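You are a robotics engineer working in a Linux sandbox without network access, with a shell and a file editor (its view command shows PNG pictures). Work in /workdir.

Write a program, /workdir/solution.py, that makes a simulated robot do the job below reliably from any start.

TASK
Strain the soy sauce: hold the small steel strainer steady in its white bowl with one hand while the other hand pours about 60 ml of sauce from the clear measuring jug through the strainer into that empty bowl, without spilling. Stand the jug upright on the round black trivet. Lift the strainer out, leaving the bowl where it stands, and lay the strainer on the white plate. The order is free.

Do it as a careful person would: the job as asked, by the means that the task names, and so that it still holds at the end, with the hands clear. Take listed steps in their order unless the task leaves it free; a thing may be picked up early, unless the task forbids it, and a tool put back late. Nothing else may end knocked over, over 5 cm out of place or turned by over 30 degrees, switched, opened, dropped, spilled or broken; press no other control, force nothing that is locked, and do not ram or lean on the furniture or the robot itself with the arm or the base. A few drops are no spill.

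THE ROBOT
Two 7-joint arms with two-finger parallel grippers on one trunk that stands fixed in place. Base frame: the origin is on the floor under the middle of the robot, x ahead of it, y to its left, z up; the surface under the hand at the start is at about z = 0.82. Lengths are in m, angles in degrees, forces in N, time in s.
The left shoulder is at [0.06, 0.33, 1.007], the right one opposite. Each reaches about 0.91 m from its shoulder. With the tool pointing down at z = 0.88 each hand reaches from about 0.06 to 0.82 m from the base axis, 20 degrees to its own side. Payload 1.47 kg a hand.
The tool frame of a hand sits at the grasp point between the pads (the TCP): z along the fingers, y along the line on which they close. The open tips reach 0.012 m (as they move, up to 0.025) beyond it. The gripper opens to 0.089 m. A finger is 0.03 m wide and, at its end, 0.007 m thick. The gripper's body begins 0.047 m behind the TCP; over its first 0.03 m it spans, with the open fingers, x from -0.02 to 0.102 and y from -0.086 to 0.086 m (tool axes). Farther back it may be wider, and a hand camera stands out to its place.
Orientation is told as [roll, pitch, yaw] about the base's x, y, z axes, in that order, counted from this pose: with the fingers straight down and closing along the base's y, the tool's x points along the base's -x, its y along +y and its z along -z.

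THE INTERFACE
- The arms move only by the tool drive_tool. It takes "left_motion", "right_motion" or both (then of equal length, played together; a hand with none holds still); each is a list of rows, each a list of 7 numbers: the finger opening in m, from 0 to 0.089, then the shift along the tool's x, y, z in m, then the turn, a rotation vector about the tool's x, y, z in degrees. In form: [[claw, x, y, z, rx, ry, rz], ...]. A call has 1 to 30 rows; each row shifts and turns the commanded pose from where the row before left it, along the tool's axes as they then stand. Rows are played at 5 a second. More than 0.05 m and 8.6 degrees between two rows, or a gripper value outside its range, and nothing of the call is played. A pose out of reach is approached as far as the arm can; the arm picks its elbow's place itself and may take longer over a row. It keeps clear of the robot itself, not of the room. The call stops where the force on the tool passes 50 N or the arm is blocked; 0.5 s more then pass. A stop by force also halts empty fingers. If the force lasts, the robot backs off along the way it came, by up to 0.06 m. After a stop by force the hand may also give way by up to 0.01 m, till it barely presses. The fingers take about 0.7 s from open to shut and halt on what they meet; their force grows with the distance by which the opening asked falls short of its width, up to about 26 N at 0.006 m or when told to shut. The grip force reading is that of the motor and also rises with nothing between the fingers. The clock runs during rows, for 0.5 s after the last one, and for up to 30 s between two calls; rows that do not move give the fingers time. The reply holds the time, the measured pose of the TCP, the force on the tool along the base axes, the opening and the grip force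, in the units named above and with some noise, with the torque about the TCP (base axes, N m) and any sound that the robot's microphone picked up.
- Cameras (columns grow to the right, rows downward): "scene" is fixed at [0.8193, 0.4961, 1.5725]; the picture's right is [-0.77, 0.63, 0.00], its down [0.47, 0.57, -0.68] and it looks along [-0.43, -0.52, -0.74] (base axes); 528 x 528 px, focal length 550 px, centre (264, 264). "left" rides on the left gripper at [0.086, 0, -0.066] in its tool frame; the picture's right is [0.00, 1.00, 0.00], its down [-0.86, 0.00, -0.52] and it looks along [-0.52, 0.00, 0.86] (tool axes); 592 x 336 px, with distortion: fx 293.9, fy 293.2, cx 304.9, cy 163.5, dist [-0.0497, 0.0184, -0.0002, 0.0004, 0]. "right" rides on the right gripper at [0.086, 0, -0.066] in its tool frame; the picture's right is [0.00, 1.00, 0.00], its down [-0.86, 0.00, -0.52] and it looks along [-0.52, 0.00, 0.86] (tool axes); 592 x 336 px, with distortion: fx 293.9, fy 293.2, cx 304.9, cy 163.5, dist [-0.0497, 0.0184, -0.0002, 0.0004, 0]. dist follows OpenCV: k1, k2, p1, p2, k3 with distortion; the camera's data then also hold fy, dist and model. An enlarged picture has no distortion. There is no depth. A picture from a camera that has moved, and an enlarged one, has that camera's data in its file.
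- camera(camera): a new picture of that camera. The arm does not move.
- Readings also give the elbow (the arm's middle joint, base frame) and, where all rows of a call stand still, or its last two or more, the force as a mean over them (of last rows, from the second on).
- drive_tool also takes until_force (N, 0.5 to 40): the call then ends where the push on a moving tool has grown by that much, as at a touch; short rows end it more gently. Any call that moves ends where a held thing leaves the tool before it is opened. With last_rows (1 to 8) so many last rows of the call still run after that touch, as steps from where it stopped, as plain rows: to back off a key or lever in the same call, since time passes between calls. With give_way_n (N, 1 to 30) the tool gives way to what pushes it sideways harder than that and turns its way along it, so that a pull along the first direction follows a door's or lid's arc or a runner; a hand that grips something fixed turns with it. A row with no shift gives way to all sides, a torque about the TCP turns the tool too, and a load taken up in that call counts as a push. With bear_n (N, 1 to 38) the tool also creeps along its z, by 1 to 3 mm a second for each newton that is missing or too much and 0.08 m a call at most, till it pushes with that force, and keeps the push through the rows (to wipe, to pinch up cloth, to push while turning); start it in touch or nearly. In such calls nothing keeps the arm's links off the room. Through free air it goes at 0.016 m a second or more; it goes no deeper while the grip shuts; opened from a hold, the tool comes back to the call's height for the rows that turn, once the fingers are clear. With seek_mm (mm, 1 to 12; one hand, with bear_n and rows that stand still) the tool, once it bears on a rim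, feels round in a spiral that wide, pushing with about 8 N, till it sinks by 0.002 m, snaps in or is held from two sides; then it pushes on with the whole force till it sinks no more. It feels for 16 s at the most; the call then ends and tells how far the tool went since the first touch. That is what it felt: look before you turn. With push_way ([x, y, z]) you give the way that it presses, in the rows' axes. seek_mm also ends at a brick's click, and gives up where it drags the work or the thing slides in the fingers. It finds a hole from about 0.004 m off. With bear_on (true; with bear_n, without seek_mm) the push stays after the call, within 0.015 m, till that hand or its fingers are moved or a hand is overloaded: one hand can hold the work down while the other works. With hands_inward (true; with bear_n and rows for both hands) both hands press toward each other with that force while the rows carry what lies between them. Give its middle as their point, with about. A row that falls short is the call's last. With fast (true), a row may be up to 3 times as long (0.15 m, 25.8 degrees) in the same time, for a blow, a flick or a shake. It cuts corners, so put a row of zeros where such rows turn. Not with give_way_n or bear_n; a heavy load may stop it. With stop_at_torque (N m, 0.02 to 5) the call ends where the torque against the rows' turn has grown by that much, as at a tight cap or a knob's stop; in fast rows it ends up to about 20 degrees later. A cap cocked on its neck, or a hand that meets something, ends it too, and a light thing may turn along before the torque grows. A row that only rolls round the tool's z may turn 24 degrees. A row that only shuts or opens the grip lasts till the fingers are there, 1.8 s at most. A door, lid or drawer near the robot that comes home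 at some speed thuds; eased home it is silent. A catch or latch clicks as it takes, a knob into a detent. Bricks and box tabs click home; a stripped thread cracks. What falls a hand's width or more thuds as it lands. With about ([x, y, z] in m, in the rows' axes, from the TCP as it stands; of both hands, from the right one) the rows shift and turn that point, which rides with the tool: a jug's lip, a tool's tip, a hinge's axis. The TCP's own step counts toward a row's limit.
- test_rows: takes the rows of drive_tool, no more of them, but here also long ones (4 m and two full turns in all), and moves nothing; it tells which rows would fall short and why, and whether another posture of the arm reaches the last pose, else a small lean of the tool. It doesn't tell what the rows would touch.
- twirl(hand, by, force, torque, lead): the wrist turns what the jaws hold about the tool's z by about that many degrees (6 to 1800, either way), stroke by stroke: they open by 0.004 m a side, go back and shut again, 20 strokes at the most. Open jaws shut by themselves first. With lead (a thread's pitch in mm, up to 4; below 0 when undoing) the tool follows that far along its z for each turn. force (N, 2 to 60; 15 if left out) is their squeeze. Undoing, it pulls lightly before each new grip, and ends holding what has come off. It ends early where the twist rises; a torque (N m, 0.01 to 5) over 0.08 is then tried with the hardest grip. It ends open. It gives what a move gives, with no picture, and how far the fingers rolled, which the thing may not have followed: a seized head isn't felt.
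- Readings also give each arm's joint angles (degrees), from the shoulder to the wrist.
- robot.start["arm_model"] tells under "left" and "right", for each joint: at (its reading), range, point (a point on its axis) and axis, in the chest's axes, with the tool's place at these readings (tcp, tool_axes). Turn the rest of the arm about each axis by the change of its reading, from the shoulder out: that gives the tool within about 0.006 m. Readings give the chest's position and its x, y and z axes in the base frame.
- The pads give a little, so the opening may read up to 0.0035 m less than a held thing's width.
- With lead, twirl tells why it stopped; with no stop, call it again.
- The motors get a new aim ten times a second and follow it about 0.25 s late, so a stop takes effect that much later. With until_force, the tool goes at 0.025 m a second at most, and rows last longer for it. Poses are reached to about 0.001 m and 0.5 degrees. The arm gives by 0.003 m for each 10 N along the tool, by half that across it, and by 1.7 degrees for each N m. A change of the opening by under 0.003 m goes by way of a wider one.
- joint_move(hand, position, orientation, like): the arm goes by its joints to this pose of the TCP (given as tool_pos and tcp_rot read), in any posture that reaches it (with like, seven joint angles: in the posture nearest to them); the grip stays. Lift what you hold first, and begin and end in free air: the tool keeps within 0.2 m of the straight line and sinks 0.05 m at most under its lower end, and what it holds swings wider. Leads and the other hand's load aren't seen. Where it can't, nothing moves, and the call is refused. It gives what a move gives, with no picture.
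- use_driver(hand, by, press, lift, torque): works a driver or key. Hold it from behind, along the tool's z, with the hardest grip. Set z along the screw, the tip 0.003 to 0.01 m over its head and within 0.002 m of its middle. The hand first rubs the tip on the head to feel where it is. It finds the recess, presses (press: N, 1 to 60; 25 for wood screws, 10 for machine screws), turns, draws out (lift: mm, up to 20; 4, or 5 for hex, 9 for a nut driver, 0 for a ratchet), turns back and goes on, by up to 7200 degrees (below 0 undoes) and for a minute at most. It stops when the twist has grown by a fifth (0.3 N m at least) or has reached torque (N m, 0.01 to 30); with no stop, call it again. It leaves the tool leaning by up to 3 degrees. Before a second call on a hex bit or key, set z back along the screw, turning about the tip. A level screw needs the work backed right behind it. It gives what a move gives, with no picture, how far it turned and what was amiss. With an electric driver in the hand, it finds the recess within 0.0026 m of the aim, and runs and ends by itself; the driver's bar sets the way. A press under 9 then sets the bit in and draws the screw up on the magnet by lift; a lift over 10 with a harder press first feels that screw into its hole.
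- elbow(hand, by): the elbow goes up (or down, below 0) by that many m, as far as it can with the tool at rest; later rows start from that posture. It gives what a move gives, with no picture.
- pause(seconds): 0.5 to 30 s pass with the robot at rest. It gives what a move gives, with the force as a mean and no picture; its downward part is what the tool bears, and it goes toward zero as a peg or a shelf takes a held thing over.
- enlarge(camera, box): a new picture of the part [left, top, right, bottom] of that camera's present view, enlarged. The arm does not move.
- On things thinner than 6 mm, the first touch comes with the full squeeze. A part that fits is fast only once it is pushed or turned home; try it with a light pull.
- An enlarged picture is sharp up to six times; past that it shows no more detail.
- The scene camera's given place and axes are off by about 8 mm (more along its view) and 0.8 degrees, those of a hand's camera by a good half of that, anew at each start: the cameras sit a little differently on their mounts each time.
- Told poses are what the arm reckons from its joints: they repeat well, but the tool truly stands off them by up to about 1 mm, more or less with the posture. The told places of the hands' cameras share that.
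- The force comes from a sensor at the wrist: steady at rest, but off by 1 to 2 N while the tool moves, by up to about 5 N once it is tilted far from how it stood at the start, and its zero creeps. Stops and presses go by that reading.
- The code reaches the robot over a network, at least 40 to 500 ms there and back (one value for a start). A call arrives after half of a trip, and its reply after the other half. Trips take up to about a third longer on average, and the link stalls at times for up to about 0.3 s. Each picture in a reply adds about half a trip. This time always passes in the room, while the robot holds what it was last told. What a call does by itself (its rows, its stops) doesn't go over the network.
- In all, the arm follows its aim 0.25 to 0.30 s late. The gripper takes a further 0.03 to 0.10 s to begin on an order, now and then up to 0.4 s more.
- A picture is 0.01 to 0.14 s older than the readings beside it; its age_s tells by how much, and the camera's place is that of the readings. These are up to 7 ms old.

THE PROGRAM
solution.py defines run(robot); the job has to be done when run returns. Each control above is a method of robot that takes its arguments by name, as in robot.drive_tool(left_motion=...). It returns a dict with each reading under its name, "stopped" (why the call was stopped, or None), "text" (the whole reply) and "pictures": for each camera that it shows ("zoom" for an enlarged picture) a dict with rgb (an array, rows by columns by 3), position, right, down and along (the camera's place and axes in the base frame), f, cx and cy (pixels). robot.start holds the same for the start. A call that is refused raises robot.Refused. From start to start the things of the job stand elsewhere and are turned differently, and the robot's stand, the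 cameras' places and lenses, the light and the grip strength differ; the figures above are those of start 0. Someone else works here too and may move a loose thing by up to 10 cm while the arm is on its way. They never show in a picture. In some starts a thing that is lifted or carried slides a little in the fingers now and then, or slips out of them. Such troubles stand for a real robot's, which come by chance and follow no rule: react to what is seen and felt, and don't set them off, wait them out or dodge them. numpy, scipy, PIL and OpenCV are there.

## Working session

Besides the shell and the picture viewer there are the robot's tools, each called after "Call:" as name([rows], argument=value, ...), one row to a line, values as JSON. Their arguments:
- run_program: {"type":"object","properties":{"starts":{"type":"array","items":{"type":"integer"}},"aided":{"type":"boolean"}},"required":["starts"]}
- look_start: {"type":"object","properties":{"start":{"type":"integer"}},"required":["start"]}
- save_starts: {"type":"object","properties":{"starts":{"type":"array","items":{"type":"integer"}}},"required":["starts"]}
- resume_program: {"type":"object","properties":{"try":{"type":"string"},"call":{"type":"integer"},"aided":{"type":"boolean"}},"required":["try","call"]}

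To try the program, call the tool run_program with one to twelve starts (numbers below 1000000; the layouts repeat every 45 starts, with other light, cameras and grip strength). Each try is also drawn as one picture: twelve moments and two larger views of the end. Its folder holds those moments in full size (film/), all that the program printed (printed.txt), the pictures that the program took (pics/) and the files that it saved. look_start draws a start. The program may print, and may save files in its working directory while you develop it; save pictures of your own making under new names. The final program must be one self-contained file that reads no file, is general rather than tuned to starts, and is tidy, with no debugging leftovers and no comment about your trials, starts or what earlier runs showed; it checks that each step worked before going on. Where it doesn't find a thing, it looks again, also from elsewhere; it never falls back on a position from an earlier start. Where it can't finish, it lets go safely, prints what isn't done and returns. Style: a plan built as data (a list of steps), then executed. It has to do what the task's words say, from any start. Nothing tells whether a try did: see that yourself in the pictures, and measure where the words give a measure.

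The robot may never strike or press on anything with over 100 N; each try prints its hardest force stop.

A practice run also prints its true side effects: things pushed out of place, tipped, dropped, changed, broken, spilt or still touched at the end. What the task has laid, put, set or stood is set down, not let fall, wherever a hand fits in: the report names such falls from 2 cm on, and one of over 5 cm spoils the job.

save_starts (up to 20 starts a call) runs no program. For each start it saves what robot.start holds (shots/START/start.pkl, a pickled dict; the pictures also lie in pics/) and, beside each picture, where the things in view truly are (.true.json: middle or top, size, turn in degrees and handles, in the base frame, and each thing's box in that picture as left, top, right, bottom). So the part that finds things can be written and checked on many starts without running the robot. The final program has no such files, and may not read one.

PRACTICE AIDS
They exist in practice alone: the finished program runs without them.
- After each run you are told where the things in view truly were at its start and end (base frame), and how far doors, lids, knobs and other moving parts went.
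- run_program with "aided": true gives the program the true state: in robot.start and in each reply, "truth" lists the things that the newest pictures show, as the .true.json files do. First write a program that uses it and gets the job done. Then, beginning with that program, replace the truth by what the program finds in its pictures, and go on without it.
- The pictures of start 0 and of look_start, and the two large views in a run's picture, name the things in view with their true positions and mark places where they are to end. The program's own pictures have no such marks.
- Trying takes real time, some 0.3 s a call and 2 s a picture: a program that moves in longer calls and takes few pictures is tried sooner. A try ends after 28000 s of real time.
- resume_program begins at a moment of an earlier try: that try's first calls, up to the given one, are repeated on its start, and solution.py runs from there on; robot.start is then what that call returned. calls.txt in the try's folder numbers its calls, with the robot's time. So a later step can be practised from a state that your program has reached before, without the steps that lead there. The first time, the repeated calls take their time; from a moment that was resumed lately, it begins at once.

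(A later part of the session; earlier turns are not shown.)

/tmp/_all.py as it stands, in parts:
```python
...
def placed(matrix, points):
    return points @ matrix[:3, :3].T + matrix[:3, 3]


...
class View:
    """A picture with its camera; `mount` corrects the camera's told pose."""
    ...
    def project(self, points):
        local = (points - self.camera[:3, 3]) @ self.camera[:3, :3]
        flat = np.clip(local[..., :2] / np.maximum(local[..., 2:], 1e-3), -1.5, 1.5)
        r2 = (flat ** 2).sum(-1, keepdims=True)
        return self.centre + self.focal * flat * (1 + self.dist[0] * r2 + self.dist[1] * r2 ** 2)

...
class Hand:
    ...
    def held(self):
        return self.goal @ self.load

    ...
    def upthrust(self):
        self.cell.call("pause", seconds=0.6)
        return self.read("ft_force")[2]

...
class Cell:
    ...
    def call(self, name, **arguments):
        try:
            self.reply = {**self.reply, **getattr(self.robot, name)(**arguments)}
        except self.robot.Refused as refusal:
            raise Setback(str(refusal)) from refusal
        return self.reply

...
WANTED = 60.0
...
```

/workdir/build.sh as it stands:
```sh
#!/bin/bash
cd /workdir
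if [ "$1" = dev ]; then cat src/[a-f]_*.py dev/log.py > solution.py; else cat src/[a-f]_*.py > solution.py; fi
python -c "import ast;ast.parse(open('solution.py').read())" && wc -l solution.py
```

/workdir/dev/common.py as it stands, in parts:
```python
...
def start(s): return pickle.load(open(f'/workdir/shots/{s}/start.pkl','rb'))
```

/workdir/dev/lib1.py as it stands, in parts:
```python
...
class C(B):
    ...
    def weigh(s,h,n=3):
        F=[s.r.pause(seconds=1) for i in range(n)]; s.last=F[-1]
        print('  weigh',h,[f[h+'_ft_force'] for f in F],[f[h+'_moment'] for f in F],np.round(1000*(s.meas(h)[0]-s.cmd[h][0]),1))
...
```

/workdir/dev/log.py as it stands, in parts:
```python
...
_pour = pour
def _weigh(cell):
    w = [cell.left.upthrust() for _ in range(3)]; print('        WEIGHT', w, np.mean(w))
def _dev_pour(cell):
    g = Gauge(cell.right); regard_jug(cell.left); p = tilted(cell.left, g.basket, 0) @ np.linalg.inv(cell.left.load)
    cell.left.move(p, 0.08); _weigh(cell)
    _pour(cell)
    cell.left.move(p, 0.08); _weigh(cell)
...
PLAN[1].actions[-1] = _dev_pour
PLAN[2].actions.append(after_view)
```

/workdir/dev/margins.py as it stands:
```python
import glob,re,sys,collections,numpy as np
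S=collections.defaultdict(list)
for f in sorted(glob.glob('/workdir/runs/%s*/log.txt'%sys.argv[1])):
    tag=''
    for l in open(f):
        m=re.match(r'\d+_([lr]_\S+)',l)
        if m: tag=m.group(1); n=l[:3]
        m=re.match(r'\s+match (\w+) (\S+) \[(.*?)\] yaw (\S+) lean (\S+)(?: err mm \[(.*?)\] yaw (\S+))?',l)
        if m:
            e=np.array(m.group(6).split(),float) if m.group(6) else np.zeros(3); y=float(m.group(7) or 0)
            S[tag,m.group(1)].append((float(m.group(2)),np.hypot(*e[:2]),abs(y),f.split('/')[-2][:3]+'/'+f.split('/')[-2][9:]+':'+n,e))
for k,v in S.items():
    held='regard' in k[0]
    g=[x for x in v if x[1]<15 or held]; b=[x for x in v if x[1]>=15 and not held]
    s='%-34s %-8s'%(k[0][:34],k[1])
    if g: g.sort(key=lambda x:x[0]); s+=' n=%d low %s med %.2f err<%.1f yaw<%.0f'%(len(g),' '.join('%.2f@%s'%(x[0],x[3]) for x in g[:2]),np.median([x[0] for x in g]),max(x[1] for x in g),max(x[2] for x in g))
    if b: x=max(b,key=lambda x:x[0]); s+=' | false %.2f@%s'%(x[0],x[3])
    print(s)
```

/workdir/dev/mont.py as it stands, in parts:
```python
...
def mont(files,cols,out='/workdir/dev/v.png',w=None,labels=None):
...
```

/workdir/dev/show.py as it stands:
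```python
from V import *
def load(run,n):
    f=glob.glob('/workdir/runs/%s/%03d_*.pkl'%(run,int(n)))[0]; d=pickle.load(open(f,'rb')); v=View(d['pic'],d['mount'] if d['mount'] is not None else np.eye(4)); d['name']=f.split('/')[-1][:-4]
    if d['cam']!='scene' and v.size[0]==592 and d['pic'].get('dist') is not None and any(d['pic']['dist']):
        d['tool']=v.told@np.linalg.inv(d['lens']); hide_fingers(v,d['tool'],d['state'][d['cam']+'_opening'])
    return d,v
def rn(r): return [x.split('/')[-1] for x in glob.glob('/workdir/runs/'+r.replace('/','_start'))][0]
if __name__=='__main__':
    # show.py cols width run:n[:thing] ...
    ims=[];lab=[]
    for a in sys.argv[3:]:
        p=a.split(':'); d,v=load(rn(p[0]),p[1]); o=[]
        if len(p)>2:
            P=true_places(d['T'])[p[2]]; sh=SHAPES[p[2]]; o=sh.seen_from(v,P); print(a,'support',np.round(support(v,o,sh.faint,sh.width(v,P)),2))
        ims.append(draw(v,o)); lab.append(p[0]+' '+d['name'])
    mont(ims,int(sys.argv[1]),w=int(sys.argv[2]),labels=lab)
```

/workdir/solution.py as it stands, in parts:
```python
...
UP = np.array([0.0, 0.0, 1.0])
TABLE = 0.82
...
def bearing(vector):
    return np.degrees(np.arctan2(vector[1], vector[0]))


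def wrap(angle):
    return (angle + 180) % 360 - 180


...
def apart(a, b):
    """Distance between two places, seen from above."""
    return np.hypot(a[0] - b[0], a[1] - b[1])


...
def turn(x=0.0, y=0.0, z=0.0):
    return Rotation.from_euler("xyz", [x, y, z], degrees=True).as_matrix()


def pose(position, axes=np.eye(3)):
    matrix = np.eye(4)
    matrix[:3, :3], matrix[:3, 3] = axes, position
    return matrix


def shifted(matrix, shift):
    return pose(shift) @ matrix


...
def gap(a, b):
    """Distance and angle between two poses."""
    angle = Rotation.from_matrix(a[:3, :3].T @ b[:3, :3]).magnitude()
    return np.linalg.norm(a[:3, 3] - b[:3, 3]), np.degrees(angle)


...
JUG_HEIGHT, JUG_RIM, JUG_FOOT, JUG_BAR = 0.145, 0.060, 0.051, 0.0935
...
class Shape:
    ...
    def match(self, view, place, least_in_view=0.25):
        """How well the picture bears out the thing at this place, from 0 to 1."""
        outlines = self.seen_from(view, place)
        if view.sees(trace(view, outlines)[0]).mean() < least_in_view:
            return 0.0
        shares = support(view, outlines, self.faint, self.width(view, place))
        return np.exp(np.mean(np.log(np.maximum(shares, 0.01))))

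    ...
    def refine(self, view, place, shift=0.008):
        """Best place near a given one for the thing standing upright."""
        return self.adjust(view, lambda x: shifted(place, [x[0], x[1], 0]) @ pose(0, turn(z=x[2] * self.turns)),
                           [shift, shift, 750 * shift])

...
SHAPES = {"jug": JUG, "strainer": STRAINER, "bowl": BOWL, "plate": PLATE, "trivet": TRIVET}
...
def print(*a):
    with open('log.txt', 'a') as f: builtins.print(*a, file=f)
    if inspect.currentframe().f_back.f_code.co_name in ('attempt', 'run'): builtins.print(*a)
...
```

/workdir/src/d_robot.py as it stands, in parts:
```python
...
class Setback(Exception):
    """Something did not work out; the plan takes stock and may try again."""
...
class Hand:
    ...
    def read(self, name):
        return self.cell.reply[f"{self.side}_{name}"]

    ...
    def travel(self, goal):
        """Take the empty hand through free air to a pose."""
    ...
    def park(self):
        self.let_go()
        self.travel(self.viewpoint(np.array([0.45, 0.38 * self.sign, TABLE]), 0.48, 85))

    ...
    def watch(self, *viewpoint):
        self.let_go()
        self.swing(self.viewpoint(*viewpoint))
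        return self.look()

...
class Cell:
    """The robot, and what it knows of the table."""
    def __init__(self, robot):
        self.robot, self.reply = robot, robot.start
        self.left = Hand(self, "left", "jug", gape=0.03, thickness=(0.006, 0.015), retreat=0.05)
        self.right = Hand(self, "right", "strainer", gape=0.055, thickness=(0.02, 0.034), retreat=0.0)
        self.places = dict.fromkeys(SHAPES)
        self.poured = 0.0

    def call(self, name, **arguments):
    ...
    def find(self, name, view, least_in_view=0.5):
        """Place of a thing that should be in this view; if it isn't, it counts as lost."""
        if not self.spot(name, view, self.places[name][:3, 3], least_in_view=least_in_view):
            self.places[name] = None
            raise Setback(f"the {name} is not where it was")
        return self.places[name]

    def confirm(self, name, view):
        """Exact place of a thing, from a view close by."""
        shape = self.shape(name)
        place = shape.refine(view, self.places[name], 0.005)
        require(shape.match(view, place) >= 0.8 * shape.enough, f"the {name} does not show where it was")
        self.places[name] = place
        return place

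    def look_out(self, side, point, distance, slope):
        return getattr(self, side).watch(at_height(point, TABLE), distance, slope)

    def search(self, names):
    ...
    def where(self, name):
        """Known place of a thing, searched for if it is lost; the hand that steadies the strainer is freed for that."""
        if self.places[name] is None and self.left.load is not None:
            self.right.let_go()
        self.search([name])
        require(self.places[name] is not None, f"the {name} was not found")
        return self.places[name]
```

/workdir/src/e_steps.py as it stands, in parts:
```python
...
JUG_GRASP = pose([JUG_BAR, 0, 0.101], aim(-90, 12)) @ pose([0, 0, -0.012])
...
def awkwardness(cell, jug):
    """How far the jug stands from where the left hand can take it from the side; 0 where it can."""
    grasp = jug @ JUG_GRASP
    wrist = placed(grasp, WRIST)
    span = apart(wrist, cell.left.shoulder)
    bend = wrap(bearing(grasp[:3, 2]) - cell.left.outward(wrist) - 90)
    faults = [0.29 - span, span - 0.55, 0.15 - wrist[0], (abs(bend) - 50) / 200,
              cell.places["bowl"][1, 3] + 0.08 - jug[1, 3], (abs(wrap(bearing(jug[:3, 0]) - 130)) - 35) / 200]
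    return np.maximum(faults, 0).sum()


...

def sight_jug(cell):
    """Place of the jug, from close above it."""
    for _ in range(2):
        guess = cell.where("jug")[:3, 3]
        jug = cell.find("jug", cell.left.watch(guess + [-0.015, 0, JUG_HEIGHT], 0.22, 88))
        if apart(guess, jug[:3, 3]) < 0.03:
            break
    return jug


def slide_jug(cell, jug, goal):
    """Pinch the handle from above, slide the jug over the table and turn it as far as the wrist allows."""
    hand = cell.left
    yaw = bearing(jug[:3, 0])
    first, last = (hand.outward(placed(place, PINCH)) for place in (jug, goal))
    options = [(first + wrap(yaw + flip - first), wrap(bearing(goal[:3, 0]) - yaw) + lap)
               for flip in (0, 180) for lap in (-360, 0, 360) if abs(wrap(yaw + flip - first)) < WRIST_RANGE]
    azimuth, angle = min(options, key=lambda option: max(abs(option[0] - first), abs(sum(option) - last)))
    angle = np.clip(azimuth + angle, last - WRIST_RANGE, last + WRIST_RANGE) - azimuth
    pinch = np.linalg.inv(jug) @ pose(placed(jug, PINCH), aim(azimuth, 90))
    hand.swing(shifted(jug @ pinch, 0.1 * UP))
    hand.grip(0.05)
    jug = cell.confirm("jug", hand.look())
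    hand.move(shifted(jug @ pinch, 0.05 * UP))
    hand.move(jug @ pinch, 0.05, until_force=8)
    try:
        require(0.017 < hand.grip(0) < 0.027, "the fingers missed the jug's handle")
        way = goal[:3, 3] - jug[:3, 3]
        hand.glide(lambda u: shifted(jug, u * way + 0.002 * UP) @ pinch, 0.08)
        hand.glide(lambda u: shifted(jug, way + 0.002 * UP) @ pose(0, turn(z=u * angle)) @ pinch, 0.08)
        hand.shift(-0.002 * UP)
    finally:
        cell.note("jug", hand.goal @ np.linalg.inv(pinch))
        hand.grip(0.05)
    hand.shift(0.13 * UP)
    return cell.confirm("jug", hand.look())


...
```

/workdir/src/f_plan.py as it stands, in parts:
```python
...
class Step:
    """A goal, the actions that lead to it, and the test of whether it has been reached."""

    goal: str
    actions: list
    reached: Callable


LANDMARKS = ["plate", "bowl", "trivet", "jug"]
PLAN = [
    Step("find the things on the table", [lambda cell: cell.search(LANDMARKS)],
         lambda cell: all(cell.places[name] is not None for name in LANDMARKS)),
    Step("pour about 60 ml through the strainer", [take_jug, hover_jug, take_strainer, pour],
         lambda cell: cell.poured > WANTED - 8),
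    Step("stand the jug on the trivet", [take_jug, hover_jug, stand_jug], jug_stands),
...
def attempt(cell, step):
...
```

```bash
cd /workdir; python - <<'E'
p='src/e_steps.py'; s=open(p).read()
s=s.replace('''    faults = [0.29 - span, span - 0.55, 0.15 - wrist[0], (abs(bend) - 50) / 200,
              cell.places["bowl"][1, 3] + 0.08 - jug[1, 3], (abs(wrap(bearing(jug[:3, 0]) - 130)) - 35) / 200]''',
'''    faults = [0.29 - span, span - 0.55, 0.15 - wrist[0], 0.28 - apart(wrist, cell.right.shoulder),
              (abs(bend) - 50) / 200, (abs(wrap(bearing(jug[:3, 0]) - 130)) - 35) / 200,
              cell.places["bowl"][1, 3] + 0.08 - jug[1, 3]]''')
old=s[s.index('def sight_jug(cell):'):s.index('def slide_jug(')]
new='''def sight_jug(cell):
    """Place of the jug from close above it, as two looks in a row agree on it."""
    for x, y in ((-0.015, 0), (-0.03, 0.04), (0.02, -0.03), (-0.015, 0)):
        guess = cell.where("jug")
        jug = cell.find("jug", cell.left.watch(guess[:3, 3] + [x, y, JUG_HEIGHT], 0.22, 88))
        if np.less(gap(guess, jug), (0.03, 15)).all():
            break
    return jug


'''
s=s.replace(old,new); open(p,'w').write(s)
p='src/d_robot.py'; s=open(p).read()
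old=s[s.index('    def confirm(self'):s.index('    def look_out(self')]
new='''    def confirm(self, name, view):
        """Exact place of a thing, from a view close by; one that had to be sought again needs less proof."""
        shape = self.shape(name)
        place = shape.refine(view, self.places[name], 0.005)
        if shape.match(view, place) < self.proof[name]:
            self.proof[name] *= 0.75
            raise Setback(f"the {name} does not show where it was")
        self.places[name] = place
        return place

'''
s=s.replace(old,new).replace('''        self.poured = 0.0
''','''        self.proof = dict.fromkeys(SHAPES, 0.42)
        self.poured = 0.0
''')
open(p,'w').write(s)
E
cat > dev/probe.py <<'E'

def run(robot):
    cell = Cell(robot); cell.places['bowl'] = pose([0.7, -0.2, 0.82]); hand = cell.left
    cell.right.park(); n = 0
    for yaw in (100, 115, 130, 150, 164):
        ok = {(i, j): pose([0.3 + 0.015 * i, 0.015 * j, TABLE], turn(z=yaw)) for i in range(20) for j in range(-3, 29)}
        ok = {k: p for k, p in ok.items() if awkwardness(cell, p) == 0}
        edge = [k for k in ok if sum((k[0] + a, k[1] + b) in ok for a, b in ((1, 0), (-1, 0), (0, 1), (0, -1))) < 4]
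        chosen = []
        for k in sorted(edge, key=lambda k: sum((k[0] + a, k[1] + b) in ok for a, b in product((-1, 0, 1), repeat=2))):
            if all(np.hypot(k[0] - c[0], k[1] - c[1]) > 4.5 for c in chosen): chosen.append(k)
        for k in chosen:
            jug = ok[k]; ready = JUG_GRASP @ pose([0, 0, -0.06])
            try:
                hand.travel(shifted(jug @ ready, 0.16 * UP))
                ps = [shifted(jug @ ready, h * UP) for h in (0.12, 0.08, 0.04, 0)] + [jug @ JUG_GRASP, shifted(jug @ JUG_GRASP, 0.04 * UP)]
                rows = []
                for a, b in zip([hand.goal] + ps, ps):
                    st = np.linalg.inv(a) @ b; rows.append([0.03, *map(float, st[:3, 3]), *map(float, Rotation.from_matrix(st[:3, :3]).as_rotvec(degrees=True))])
                t = robot.test_rows(left_motion=rows)['text']
                print(yaw, jug[:2, 3].round(3), np.round(hand.read('joint angles')).astype(int), t[:230].replace('\n', ' '))
            except Setback as e: print(yaw, jug[:2, 3].round(3), 'SETBACK', e)
E
cat src/[a-f]_*.py dev/probe.py > solution.py
```

```text
(no output)
```

Call:
run_program(starts=[11], aided=true)

```text
start 11: the program ran to its end; ended at 103 s after 89 calls; force stops 0; side effects: none; picture: runs/015_start11/film.png
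truly, at the start (base frame, m): steel strainer middle [0.637, -0.08, 0.851], turned -173.0 degrees; measuring jug middle [0.322, 0.028, 0.892], turned -114.0 degrees; small bowl middle [0.686, -0.08, 0.845], turned 92.0 degrees; trivet top [0.66, 0.125, 0.838], turned -90.0 degrees; side plate middle [0.335, -0.361, 0.83], turned -33.0 degrees; trivet middle [0.66, 0.125, 0.829], turned -90.0 degrees; aluminium pot middle [0.39, 0.465, 0.876], turned -90.0 degrees; wooden spoon middle [0.66, 0.26, 0.828], turned -4.0 degrees
truly, at the end (base frame, m): steel strainer middle [0.637, -0.08, 0.851], turned -173.0 degrees; measuring jug middle [0.322, 0.028, 0.892], turned -114.0 degrees; small bowl middle [0.686, -0.08, 0.845], turned 92.0 degrees; trivet top [0.66, 0.125, 0.838], turned -90.0 degrees; side plate middle [0.335, -0.361, 0.83], turned -33.0 degrees; aluminium pot middle [0.39, 0.465, 0.876], turned -90.0 degrees; wooden spoon middle [0.66, 0.26, 0.828], turned -4.0 degrees; trivet middle [0.66, 0.125, 0.829], turned -90.0 degrees; sauce ladle middle [0.67, 0.335, 0.85], turned 7.0 degrees; pot lid middle [0.625, 0.535, 0.838], turned -90.0 degrees
 0.075] [ 78 -28   3 148 -70  97 123] every row is in reach
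115 [ 0.585 -0.045] [ 68   3  -5 118 -80  82 120] every row is in reach
115 [ 0.51  -0.045] [ 73  -2   0 124 -76  90 122] every row is in reach
115 [0.51 0.12] [ 60 -33   1 152 -81  80 118] every row is in reach
115 [0.585 0.03 ] [ 57  -9   0 131 -84  77 121] every row is in reach
115 [0.585 0.105] [ 50 -21  -1 142 -88  70 120] every row is in reach
130 [0.585 0.3  ] [ 32 -35  -2 154 -90  67 116] every row is in reach
130 [0.42 0.03] [ 80  -2   5 122 -60 112 130] every row is in reach
130 [0.42 0.15] [ 77 -26   5 145 -61 109 127] every row is in reach
130 [ 0.585 -0.045] [ 67  19   0  97 -71  99 120] every row is in reach
130 [ 0.495 -0.015] [ 72   8   4 111 -66 106 126] every row is in reach
130 [0.51  0.195] [ 59 -29   2 149 -74  93 121] every row is in reach
130 [0.585 0.03 ] [ 57   6   6 114 -73  95 122] every row is in reach
130 [0.585 0.105] [ 54  -5   4 128 -76  90 123] every row is in reach
130 [0.585 0.18 ] [ 50 -17   0 139 -80  83 122] every row is in reach
150 [0.36  0.225] [ 78 -18   6 137 -45 125 139] every row is in reach
150 [0.555 0.42 ] [ 22 -32   2 152 -81  78 118] every row is in reach
150 [0.36 0.12] [ 78   2   8 117 -44 128 142] every row is in reach
150 [0.45 0.06] [ 72  15   5 100 -54 124 133] every row is in reach
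150 [0.51  0.015] [ 67  27   6  84 -61 124 126] every row is in reach
150 [0.585 0.06 ] [ 60  24   3  89 -65 114 123] every row is in reach
150 [0.45 0.27] [ 59 -24   6 143 -58 111 129] every row is in reach
150 [0.51 0.33] [ 45 -28   3 148 -69  98 123] every row is in reach
150 [0.585 0.135] [ 47  12  12 106 -67 110 126] every row is in reach
150 [0.585 0.21 ] [ 43   0   9 120 -68 102 126] every row is in reach
150 [0.585 0.285] [ 38 -10   5 132 -72  94 124] every row is in reach
164 [0.345 0.285] [ 67 -17   9 136 -39 129 143] every row is in reach
164 [0.48 0.42] [ 36 -28   3 147 -66 103 124] every row is in reach
164 [0.585 0.42 ] [ 30 -10  -2 132 -73  94 124] every row is in reach
164 [0.375 0.21 ] [ 64  -2  11 120 -41 129 144] every row is in reach
164 [0.42  0.105] [ 73  20   1  93 -46 133 138] every row is in reach
164 [0.495 0.075] [ 61  31  10  78 -56 134 131] every row is in reach
164 [0.585 0.15 ] [ 47  26  12  87 -63 123 127] every row is in reach
164 [0.42 0.33] [ 54 -21   6 140 -52 118 134] every row is in reach
164 [0.585 0.225] [ 54  14  -4 104 -61 113 126] every row is in reach
164 [0.585 0.3  ] [ 50   3  -6 117 -65 106 126] every row is in reach
```

```bash
cd /workdir; grep -v "every row" runs/015_start11/printed.txt | cut -c1-250; grep -c "every row" runs/015_start11/printed.txt; head -9 runs/015_start11/printed.txt
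```

```text
44
100 [ 0.42  -0.045] [ 81 -22   2 143 -78  85 122] every row is in reach
100 [0.57 0.12] [  38  -36   -6  154 -106   45  118] every row is in reach
100 [ 0.585 -0.045] [ 54  -9   0 132 -94  62 121] every row is in reach
100 [0.48 0.03] [ 65 -35  -1 154 -87  71 117] every row is in reach
100 [ 0.495 -0.045] [ 65 -18   3 140 -85  73 120] every row is in reach
100 [0.585 0.03 ] [ 48 -21  -2 142 -99  55 121] every row is in reach
115 [0.585 0.21 ] [ 35 -36  -4 155 -97  56 116] every row is in reach
115 [ 0.435 -0.045] [ 81  -4   3 126 -69 100 126] every row is in reach
115 [0.435 0.075] [ 78 -28   3 148 -70  97 123] every row is in reach
```

```bash
cd /workdir; python - <<'E'
p='src/f_plan.py'; s=open(p).read()
s=s.replace('''    """A goal, the actions that lead to it, and the test of whether it has been reached."""

    goal: str
    actions: list
    reached: Callable
''','''    """A goal, the actions that lead to it, the test of whether it is reached, and whether later steps need it."""

    goal: str
    actions: list
    reached: Callable
    needed: bool = False
''')
s=s.replace('''lambda cell: all(cell.places[name] is not None for name in LANDMARKS)),''','''lambda cell: all(cell.places[name] is not None for name in LANDMARKS), needed=True),''')
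s=s.replace('''lambda cell: cell.poured > WANTED - 8),''','''lambda cell: cell.poured > WANTED - 8, needed=True),''')
old=s[s.index('def run(robot):'):]
new='''def run(robot):
    cell = Cell(robot)
    done = []
    for step in PLAN:
        if attempt(cell, step):
            done.append(step)
        elif step.needed:
            break
    print(f"About {cell.poured:.0f} ml are in the bowl.")
    for step in PLAN:
        if step not in done:
            print(f"Not done: {step.goal}.")
'''
s=s.replace(old,new); open(p,'w').write(s)
p='dev/log.py'; s=open(p).read()
s=s.replace('''    w = [cell.left.upthrust() for _ in range(3)]; print('        WEIGHT', w, np.mean(w))
''','''    w = [cell.left.upthrust() for _ in range(3)]; print('        WEIGHT', w, np.mean(w))
    v = View(cell.robot.start['pictures']['scene']); c = np.clip(v.project(placed(cell.left.held(), 0.02 * UP)), 56, 528 - 56)
    if not hasattr(cell, 'box'): cell.box = [int(c[0] - 55), int(c[1] - 55), int(c[0] + 55), int(c[1] + 55)]
    cell.call('enlarge', camera='scene', box=cell.box)
''').replace("def _weigh(cell):","def weigh(cell):").replace("_weigh(cell)","weigh(cell)")
s=s.replace("PLAN[2].actions.append(after_view)","")
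open(p,'w').write(s)
E
./build.sh dev
```

```text
1165 solution.py
```

Call:
run_program(starts=[11,8,17,18,19,20,21,23,27,28], aided=true)

```text
start 11: the program ran to its end; ended at 198 s after 123 calls; force stops 0; side effects: none; picture: runs/016_start11/film.png
truly, at the start (base frame, m): steel strainer middle [0.637, -0.08, 0.851], turned -173.0 degrees; measuring jug middle [0.322, 0.028, 0.892], turned -114.0 degrees; small bowl middle [0.686, -0.08, 0.845], turned 92.0 degrees; trivet top [0.66, 0.125, 0.838], turned -90.0 degrees; side plate middle [0.335, -0.361, 0.83], turned -33.0 degrees; trivet middle [0.66, 0.125, 0.829], turned -90.0 degrees; aluminium pot middle [0.39, 0.465, 0.876], turned -90.0 degrees; wooden spoon middle [0.66, 0.26, 0.828], turned -4.0 degrees
truly, at the end (base frame, m): steel strainer middle [0.338, -0.347, 0.849], turned 81.0 degrees; measuring jug middle [0.657, 0.138, 0.91], turned 104.0 degrees; small bowl middle [0.686, -0.08, 0.845], turned 92.0 degrees; trivet top [0.66, 0.125, 0.838], turned -90.0 degrees; side plate middle [0.335, -0.361, 0.83], turned -33.0 degrees; aluminium pot middle [0.39, 0.465, 0.876], turned -90.0 degrees; teaspoon middle [0.61, -0.43, 0.827], turned 10.0 degrees; chopping board middle [0.678, -0.15, 0.822], turned 91.0 degrees
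truly, parts that move: kitchen scale tare button slides from 0 (shut) to 2 (open) mm: -0 at the start, -0 to -0 on the way, -0 at the end; dial turns from 0 (shut) to 355 (open) degrees: 0 at the start, 0 to 0 on the way, 0 at the end
About 59 ml are in the bowl.

start 8: the program ran to its end; ended at 194 s after 126 calls; force stops 0; side effects: none; picture: runs/016_start8/film.png
truly, at the start (base frame, m): steel strainer middle [0.658, -0.045, 0.851], turned -173.0 degrees; measuring jug middle [0.338, 0.084, 0.892], turned -6.0 degrees; small bowl middle [0.707, -0.045, 0.845], turned 91.0 degrees; trivet top [0.606, 0.147, 0.838], turned 3.0 degrees; side plate middle [0.405, -0.206, 0.83], turned 5.0 degrees; trivet middle [0.606, 0.147, 0.829], turned 3.0 degrees; aluminium pot middle [0.411, 0.5, 0.876], turned -90.0 degrees
truly, at the end (base frame, m): steel strainer middle [0.397, -0.193, 0.849], turned 120.0 degrees; measuring jug middle [0.601, 0.163, 0.91], turned 107.0 degrees; small bowl middle [0.707, -0.045, 0.845], turned 92.0 degrees; trivet top [0.606, 0.147, 0.838], turned 3.0 degrees; side plate middle [0.405, -0.206, 0.83], turned 5.0 degrees; aluminium pot middle [0.411, 0.5, 0.876], turned -90.0 degrees; chopping board middle [0.699, -0.115, 0.822], turned 91.0 degrees; trivet middle [0.606, 0.147, 0.829], turned 3.0 degrees
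truly, parts that move: left table drawer slides from 0 (shut) to 320 (open) mm: 0 at the start, 0 to 0 on the way, 0 at the end; kitchen scale tare button slides from 0 (shut) to 2 (open) mm: -0 at the start, -0 to -0 on the way, -0 at the end; dial turns from 0 (shut) to 355 (open) degrees: 0 at the start, 0 to 0 on the way, 0 at the end
About 62 ml are in the bowl.

start 17: the program ran to its end; ended at 209 s after 139 calls; force stops 0; side effects: none; picture: runs/016_start17/film.png
truly, at the start (base frame, m): steel strainer middle [0.737, 0.041, 0.851], turned -173.0 degrees; measuring jug middle [0.411, 0.147, 0.892], turned -49.0 degrees; small bowl middle [0.786, 0.041, 0.845], turned 91.0 degrees; trivet top [0.76, 0.246, 0.838], turned -90.0 degrees; side plate middle [0.475, -0.359, 0.83], turned -88.0 degrees
truly, at the end (base frame, m): steel strainer middle [0.471, -0.341, 0.849], turned 104.0 degrees; measuring jug middle [0.756, 0.254, 0.91], turned 116.0 degrees; small bowl middle [0.786, 0.041, 0.845], turned 92.0 degrees; trivet top [0.76, 0.246, 0.838], turned -90.0 degrees; side plate middle [0.475, -0.359, 0.83], turned -88.0 degrees; teaspoon middle [0.71, -0.309, 0.827], turned 10.0 degrees; aluminium pot middle [0.49, 0.586, 0.876], turned -90.0 degrees
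truly, parts that move: left table drawer slides from 0 (shut) to 320 (open) mm: 0 at the start, 0 to 0 on the way, 0 at the end; kitchen scale tare button slides from 0 (shut) to 2 (open) mm: -0 at the start, -0 to -0 on the way, -0 at the end; dial turns from 0 (shut) to 355 (open) degrees: 0 at the start, 0 to 0 on the way, 0 at the end
About 64 ml are in the bowl.

start 18: the program ran to its end; ended at 193 s after 125 calls; force stops 0; side effects: none; picture: runs/016_start18/film.png
truly, at the start (base frame, m): steel strainer middle [0.706, 0.055, 0.851], turned -173.0 degrees; measuring jug middle [0.444, 0.068, 0.892], turned -84.0 degrees; small bowl middle [0.755, 0.055, 0.845], turned 92.0 degrees; trivet top [0.693, 0.249, 0.838], turned 87.0 degrees; side plate middle [0.47, -0.271, 0.83], turned -75.0 degrees
truly, at the end (base frame, m): steel strainer middle [0.462, -0.258, 0.849], turned 121.0 degrees; measuring jug middle [0.687, 0.261, 0.91], turned 115.0 degrees; small bowl middle [0.755, 0.055, 0.845], turned 91.0 degrees; trivet top [0.693, 0.249, 0.838], turned 87.0 degrees; side plate middle [0.47, -0.271, 0.83], turned -75.0 degrees; teaspoon middle [0.679, -0.295, 0.827], turned 10.0 degrees; aluminium pot middle [0.459, 0.6, 0.876], turned -90.0 degrees; chopping board middle [0.747, -0.015, 0.822], turned 91.0 degrees
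truly, parts that move: left table drawer slides from 0 (shut) to 320 (open) mm: 0 at the start, 0 to 0 on the way, 0 at the end; kitchen scale tare button slides from 0 (shut) to 2 (open) mm: -0 at the start, -0 to -0 on the way, -0 at the end
About 61 ml are in the bowl.

start 19: the program ran to its end; ended at 230 s after 125 calls; force stops 0; side effects: none; picture: runs/016_start19/film.png
truly, at the start (base frame, m): steel strainer middle [0.637, -0.005, 0.851], turned -173.0 degrees; measuring jug middle [0.325, 0.071, 0.892], turned 6.0 degrees; small bowl middle [0.686, -0.005, 0.845], turned 91.0 degrees; trivet top [0.638, 0.177, 0.838], turned 87.0 degrees; side plate middle [0.329, -0.261, 0.83], turned -94.0 degrees; trivet middle [0.638, 0.177, 0.829], turned 87.0 degrees; chopping board middle [0.678, -0.075, 0.822], turned 91.0 degrees; teaspoon middle [0.61, -0.355, 0.827], turned 10.0 degrees
truly, at the end (base frame, m): steel strainer middle [0.325, -0.243, 0.849], turned 105.0 degrees; measuring jug middle [0.635, 0.188, 0.91], turned 106.0 degrees; small bowl middle [0.686, -0.005, 0.845], turned 92.0 degrees; trivet top [0.638, 0.177, 0.838], turned 87.0 degrees; side plate middle [0.329, -0.261, 0.83], turned -94.0 degrees; aluminium pot middle [0.39, 0.54, 0.876], turned -90.0 degrees; chopping board middle [0.678, -0.075, 0.822], turned 91.0 degrees; teaspoon middle [0.61, -0.355, 0.827], turned 10.0 degrees
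truly, parts that move: dial turns from 0 (shut) to 355 (open) degrees: 0 at the start, 0 to 0 on the way, 0 at the end; kitchen scale tare button slides from 0 (shut) to 2 (open) mm: -0 at the start, -0 to -0 on the way, -0 at the end
About 60 ml are in the bowl.

start 20: the program ran to its end; ended at 215 s after 125 calls; force stops 0; side effects: none; picture: runs/016_start20/film.png
truly, at the start (base frame, m): steel strainer middle [0.649, 0.055, 0.851], turned -173.0 degrees; measuring jug middle [0.402, 0.066, 0.892], turned 112.0 degrees; small bowl middle [0.698, 0.055, 0.845], turned 91.0 degrees; trivet top [0.672, 0.26, 0.838], turned -90.0 degrees; side plate middle [0.363, -0.204, 0.83], turned 105.0 degrees; trivet middle [0.672, 0.26, 0.829], turned -90.0 degrees; wooden spoon middle [0.672, 0.395, 0.828], turned -4.0 degrees; aluminium pot middle [0.402, 0.6, 0.876], turned -90.0 degrees
truly, at the end (base frame, m): steel strainer middle [0.356, -0.187, 0.849], turned 121.0 degrees; measuring jug middle [0.67, 0.268, 0.91], turned 115.0 degrees; small bowl middle [0.698, 0.055, 0.845], turned 91.0 degrees; trivet top [0.672, 0.26, 0.838], turned -90.0 degrees; side plate middle [0.363, -0.204, 0.83], turned 105.0 degrees; aluminium pot middle [0.402, 0.6, 0.876], turned -90.0 degrees; teaspoon middle [0.622, -0.295, 0.827], turned 10.0 degrees; chopping board middle [0.69, -0.015, 0.822], turned 91.0 degrees
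truly, parts that move: kitchen scale tare button slides from 0 (shut) to 2 (open) mm: -0 at the start, -0 to -0 on the way, -0 at the end; dial turns from 0 (shut) to 355 (open) degrees: 0 at the start, 0 to 0 on the way, 0 at the end
About 62 ml are in the bowl.

start 21: the program ran to its end; ended at 166 s after 121 calls; force stops 0; side effects: none; picture: runs/016_start21/film.png
truly, at the start (base frame, m): steel strainer middle [0.687, 0.063, 0.851], turned -173.0 degrees; measuring jug middle [0.446, 0.214, 0.892], turned -6.0 degrees; small bowl middle [0.736, 0.063, 0.845], turned 91.0 degrees; trivet top [0.71, 0.268, 0.838], turned -90.0 degrees; side plate middle [0.436, -0.282, 0.83], turned -52.0 degrees
truly, at the end (base frame, m): steel strainer middle [0.433, -0.264, 0.849], turned 110.0 degrees; measuring jug middle [0.707, 0.27, 0.91], turned 119.0 degrees; small bowl middle [0.736, 0.063, 0.845], turned 91.0 degrees; trivet top [0.71, 0.268, 0.838], turned -90.0 degrees; side plate middle [0.436, -0.282, 0.83], turned -52.0 degrees; teaspoon middle [0.66, -0.287, 0.827], turned 10.0 degrees; aluminium pot middle [0.44, 0.608, 0.876], turned -90.0 degrees; chopping board middle [0.728, -0.007, 0.822], turned 91.0 degrees
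truly, parts that move: dial turns from 0 (shut) to 355 (open) degrees: 0 at the start, 0 to 0 on the way, 0 at the end; kitchen scale tare button slides from 0 (shut) to 2 (open) mm: -0 at the start, -0 to -0 on the way, -0 at the end
About 63 ml are in the bowl.

start 23: the program ran to its end; ended at 192 s after 134 calls; force stops 0; side effects: none; picture: runs/016_start23/film.png
truly, at the start (base frame, m): steel strainer middle [0.68, 0.005, 0.851], turned -173.0 degrees; measuring jug middle [0.451, 0.067, 0.892], turned -27.0 degrees; small bowl middle [0.729, 0.005, 0.845], turned 91.0 degrees; trivet top [0.703, 0.21, 0.838], turned -90.0 degrees; side plate middle [0.445, -0.402, 0.83], turned 108.0 degrees; trivet middle [0.703, 0.21, 0.829], turned -90.0 degrees
truly, at the end (base frame, m): steel strainer middle [0.443, -0.387, 0.849], turned 94.0 degrees; measuring jug middle [0.696, 0.224, 0.91], turned 111.0 degrees; small bowl middle [0.729, 0.005, 0.845], turned 91.0 degrees; trivet top [0.703, 0.21, 0.838], turned -90.0 degrees; side plate middle [0.445, -0.402, 0.83], turned 108.0 degrees; teaspoon middle [0.653, -0.345, 0.827], turned 10.0 degrees; aluminium pot middle [0.433, 0.55, 0.876], turned -90.0 degrees; chopping board middle [0.721, -0.065, 0.822], turned 91.0 degrees
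truly, parts that move: left table drawer slides from 0 (shut) to 320 (open) mm: 0 at the start, 0 to 0 on the way, 0 at the end; kitchen scale tare button slides from 0 (shut) to 2 (open) mm: -0 at the start, -0 to -0 on the way, -0 at the end; dial turns from 0 (shut) to 355 (open) degrees: 0 at the start, 0 to 0 on the way, 0 at the end
About 61 ml are in the bowl.

start 27: the program ran to its end; ended at 195 s after 124 calls; force stops 0; side effects: none; picture: runs/016_start27/film.png
truly, at the start (base frame, m): steel strainer middle [0.737, 0.09, 0.851], turned -173.0 degrees; measuring jug middle [0.376, 0.189, 0.892], turned 101.0 degrees; small bowl middle [0.786, 0.09, 0.845], turned 91.0 degrees; trivet top [0.76, 0.295, 0.838], turned -90.0 degrees; side plate middle [0.391, -0.186, 0.83], turned 180.0 degrees; left table drawer middle [0.521, 0.365, 0.721], slid to 0.0 (shut 0.0, open 0.32)
truly, at the end (base frame, m): steel strainer middle [0.38, -0.171, 0.849], turned 125.0 degrees; measuring jug middle [0.754, 0.308, 0.91], turned 120.0 degrees; small bowl middle [0.786, 0.09, 0.845], turned 92.0 degrees; trivet top [0.76, 0.295, 0.838], turned -90.0 degrees; side plate middle [0.391, -0.186, 0.83], turned 180.0 degrees; aluminium pot middle [0.49, 0.635, 0.876], turned -90.0 degrees
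truly, parts that move: left table drawer slides from 0 (shut) to 320 (open) mm: 0 at the start, 0 to 0 on the way, 0 at the end; kitchen scale tare button slides from 0 (shut) to 2 (open) mm: -0 at the start, -0 to -0 on the way, -0 at the end; dial turns from 0 (shut) to 355 (open) degrees: 0 at the start, 0 to 0 on the way, 0 at the end
About 60 ml are in the bowl.

start 28: the program ran to its end; ended at 207 s after 139 calls; force stops 0; side effects: none; picture: runs/016_start28/film.png
truly, at the start (base frame, m): steel strainer middle [0.637, -0.021, 0.851], turned -173.0 degrees; measuring jug middle [0.358, -0.081, 0.892], turned -35.0 degrees; small bowl middle [0.686, -0.021, 0.845], turned 91.0 degrees; trivet top [0.66, 0.184, 0.838], turned -90.0 degrees; side plate middle [0.365, -0.365, 0.83], turned 172.0 degrees; trivet middle [0.66, 0.184, 0.829], turned -90.0 degrees; aluminium pot middle [0.39, 0.524, 0.876], turned -90.0 degrees; chopping board middle [0.678, -0.091, 0.822], turned 91.0 degrees
truly, at the end (base frame, m): steel strainer middle [0.366, -0.35, 0.849], turned 85.0 degrees; measuring jug middle [0.666, 0.203, 0.91], turned 112.0 degrees; small bowl middle [0.686, -0.021, 0.845], turned 92.0 degrees; trivet top [0.66, 0.184, 0.838], turned -90.0 degrees; side plate middle [0.365, -0.365, 0.83], turned 172.0 degrees; aluminium pot middle [0.39, 0.524, 0.876], turned -90.0 degrees; teaspoon middle [0.61, -0.371, 0.827], turned 10.0 degrees; chopping board middle [0.678, -0.091, 0.822], turned 91.0 degrees
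truly, parts that move: kitchen scale tare button slides from 0 (shut) to 2 (open) mm: -0 at the start, -0 to -0 on the way, -0 at the end; dial turns from 0 (shut) to 355 (open) degrees: 0 at the start, 0 to 0 on the way, 0 at the end
About 59 ml are in the bowl.
```

```bash
cd /workdir/dev; ls ../runs/016_start11 | grep weigh; python margins.py 016; for s in 11 8 17 18 19 20 21 23 27 28; do echo -n "$s: "; grep -h WEIGHT ../runs/016_start$s/log.txt | awk '{printf "%.2f ", $NF}'; grep -h GAUGE ../runs/016_start$s/log.txt | tail -3 | awk '{printf "%s@%s ", $2,$4}'; grep -h "INHAND jug" ../runs/016_start$s/log.txt | tail -1| sed 's/INHAND jug//' | tr -s ' '; done
cat > t12.py <<'E'
from show import *
ims=[]
for s in (11,8,17,19):
    for f in sorted(glob.glob('/workdir/runs/016_start%d/*_s_*weigh*.png'%s)): ims.append(cv2.imread(f))
mont(ims,4,w=320)
E
python t12.py
```

```text
049_s_weigh.pkl
049_s_weigh.png
098_s_weigh.pkl
098_s_weigh.png
r_search.look_out                  plate    n=10 low 0.93@016/11:003 0.93@016/19:003 med 1.00 err<3.6 yaw<0
r_search.look_out                  jug      | false 0.46@016/8:003
l_search.look_out                  bowl     n=10 low 0.68@016/23:005 0.72@016/17:005 med 0.83 err<4.7 yaw<0
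l_search.look_out                  trivet   n=10 low 0.87@016/11:005 0.92@016/27:005 med 0.93 err<5.6 yaw<0
l_search.look_out                  jug      n=11 low 0.00@016/18:005 0.57@016/11:007 med 0.79 err<5.6 yaw<44
l_take_jug.sight_jug               jug      n=11 low 0.68@016/19:010 0.74@016/8:010 med 0.85 err<3.9 yaw<2
l_take_jug.slide_jug               jug      n=26 low 0.66@016/11:024 0.68@016/11:015 med 0.79 err<4.5 yaw<2
l_take_jug                         jug      n=20 low 0.56@016/11:027 0.58@016/20:025 med 0.70 err<3.9 yaw<5
l_hover_jug.regard_jug             jug      n=171 low 0.11@016/8:032 0.12@016/8:032 med 0.35 err<51.4 yaw<5
r_take_strainer.sight_strainer     strainer n=10 low 0.70@016/19:035 0.71@016/23:048 med 0.73 err<2.2 yaw<1
r_take_strainer.sight_strainer     bowl     n=10 low 0.97@016/21:035 0.98@016/11:037 med 0.98 err<2.6 yaw<0
r_take_strainer.sight_strainer     plate    | false 0.27@016/8:036
r_take_strainer                    strainer n=20 low 0.65@016/23:050 0.65@016/28:055 med 0.72 err<3.4 yaw<1
l_regard_jug                       jug      n=33 low 0.23@016/28:060 0.24@016/28:060 med 0.44 err<47.6 yaw<4
r_pour                             strainer n=10 low 0.70@016/11:050 0.71@016/20:048 med 0.73 err<2.6 yaw<1
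l_pour.regard_jug                  jug      n=20 low 0.57@016/11:052 0.66@016/8:054 med 0.73 err<66.0 yaw<4
l_stand_jug.regard_jug             jug      n=56 low 0.15@016/17:115 0.16@016/17:115 med 0.37 err<44.8 yaw<4
l_jug_stands                       trivet   n=10 low 0.69@016/21:108 0.80@016/11:110 med 0.82 err<4.8 yaw<0
l_jug_stands                       jug      n=10 low 0.75@016/8:113 0.82@016/23:121 med 0.83 err<3.9 yaw<1
r_lay_strainer                     strainer n=10 low 0.66@016/28:129 0.67@016/21:111 med 0.69 err<3.5 yaw<1
r_lay_strainer.sight_plate         plate    n=10 low 0.73@016/17:133 0.74@016/19:119 med 0.80 err<2.0 yaw<0
r_strainer_lies.sight_strainer     strainer n=10 low 0.73@016/28:139 0.78@016/21:121 med 0.84 err<2.7 yaw<1
r_strainer_lies.sight_strainer     bowl     | false 0.23@016/11:123
r_strainer_lies.sight_strainer     plate    n=10 low 0.92@016/11:123 0.96@016/8:126 med 0.98 err<2.7 yaw<0
r_search.look_out                  trivet   | false 0.28@016/27:003
r_search.look_out                  bowl     | false 0.27@016/20:003
11: -2.10 -1.93 51.0@73.75 55.0@73.90 59.0@0.00  [2.9 1.8 1.8] [ 3.6 -6. 2.2]
8: -3.20 -2.47 54.0@72.50 58.0@72.65 62.0@0.00  [4.1 0.6 3.3] [ 1.5 -14.1 1.9]
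17: -4.03 -3.43 53.0@72.85 56.0@73.00 64.0@0.00  [ 4.2 0.9 -0.2] [ 3.2 -10.8 0.9]
18: -3.30 -2.63 53.0@73.35 57.0@73.50 61.0@0.00  [ 2.4 1. -6.4] [ 2.4 -3.3 1.3]
19: -3.17 -2.53 54.0@72.50 59.0@72.65 60.0@0.00  [ 0.2 1. -5.9] [ 3.6 -0.7 1.2]
20: -2.77 -2.43 54.0@73.35 60.0@73.50 62.0@0.00  [ 0.3 0.8 -5.3] [ 3. -0.9 1.2]
21: -2.83 -2.00 40.0@73.55 56.0@73.80 63.0@0.00  [-1.3 0.7 -8.2] [ 2.9 -2.1 0.4]
23: -1.63 -0.70 41.0@73.28 55.0@73.50 61.0@0.00  [ 3.1 1.2 -6.2] [ 4.3 -7.2 1.1]
27: -3.47 -2.83 53.0@73.47 56.0@73.62 60.0@0.19  [ 0. 0.9 -4.6] [ 3.4 -0.8 0.5]
28: -3.50 -2.63 38.0@72.45 56.0@72.75 59.0@0.00  [-0.2 1. -6.8] [ 2.6 -8.5 2.5]
```

View /workdir/dev/v.png

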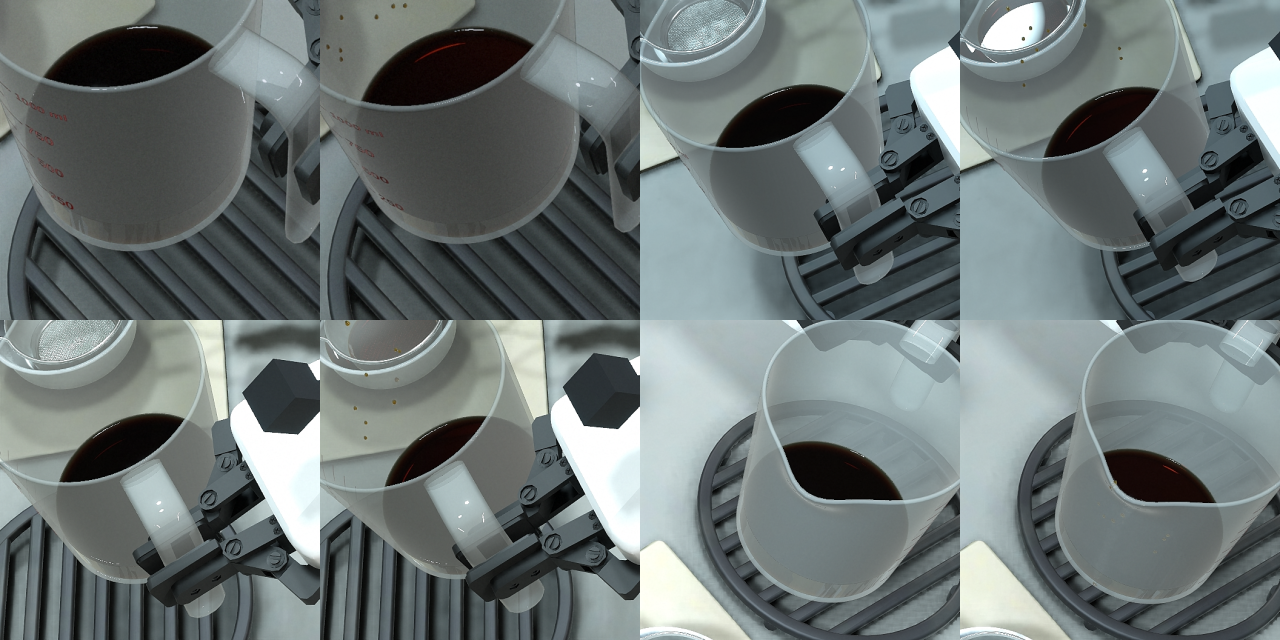

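```bash
cd /workdir/dev; cat > t12.py <<'E'
from show import *
ims=[]
for s in (11,8,17,28):
    f=sorted(glob.glob('/workdir/runs/016_start%d/*_s_*weigh*.png'%s))[-1]; im=cv2.imread(f); print(im.shape); ims.append(im)
mont(ims,2,w=640)
E
python t12.py; ls ../runs/016_start17/film
```

```text
(528, 528, 3)
(528, 528, 3)
(528, 528, 3)
(528, 528, 3)
00_0s.png
01_19s.png
02_34s.png
03_53s.png
04_64s.png
05_85s.png
06_97s.png
07_121s.png
08_135s.png
09_167s.png
10_187s.png
11_209s.png
```

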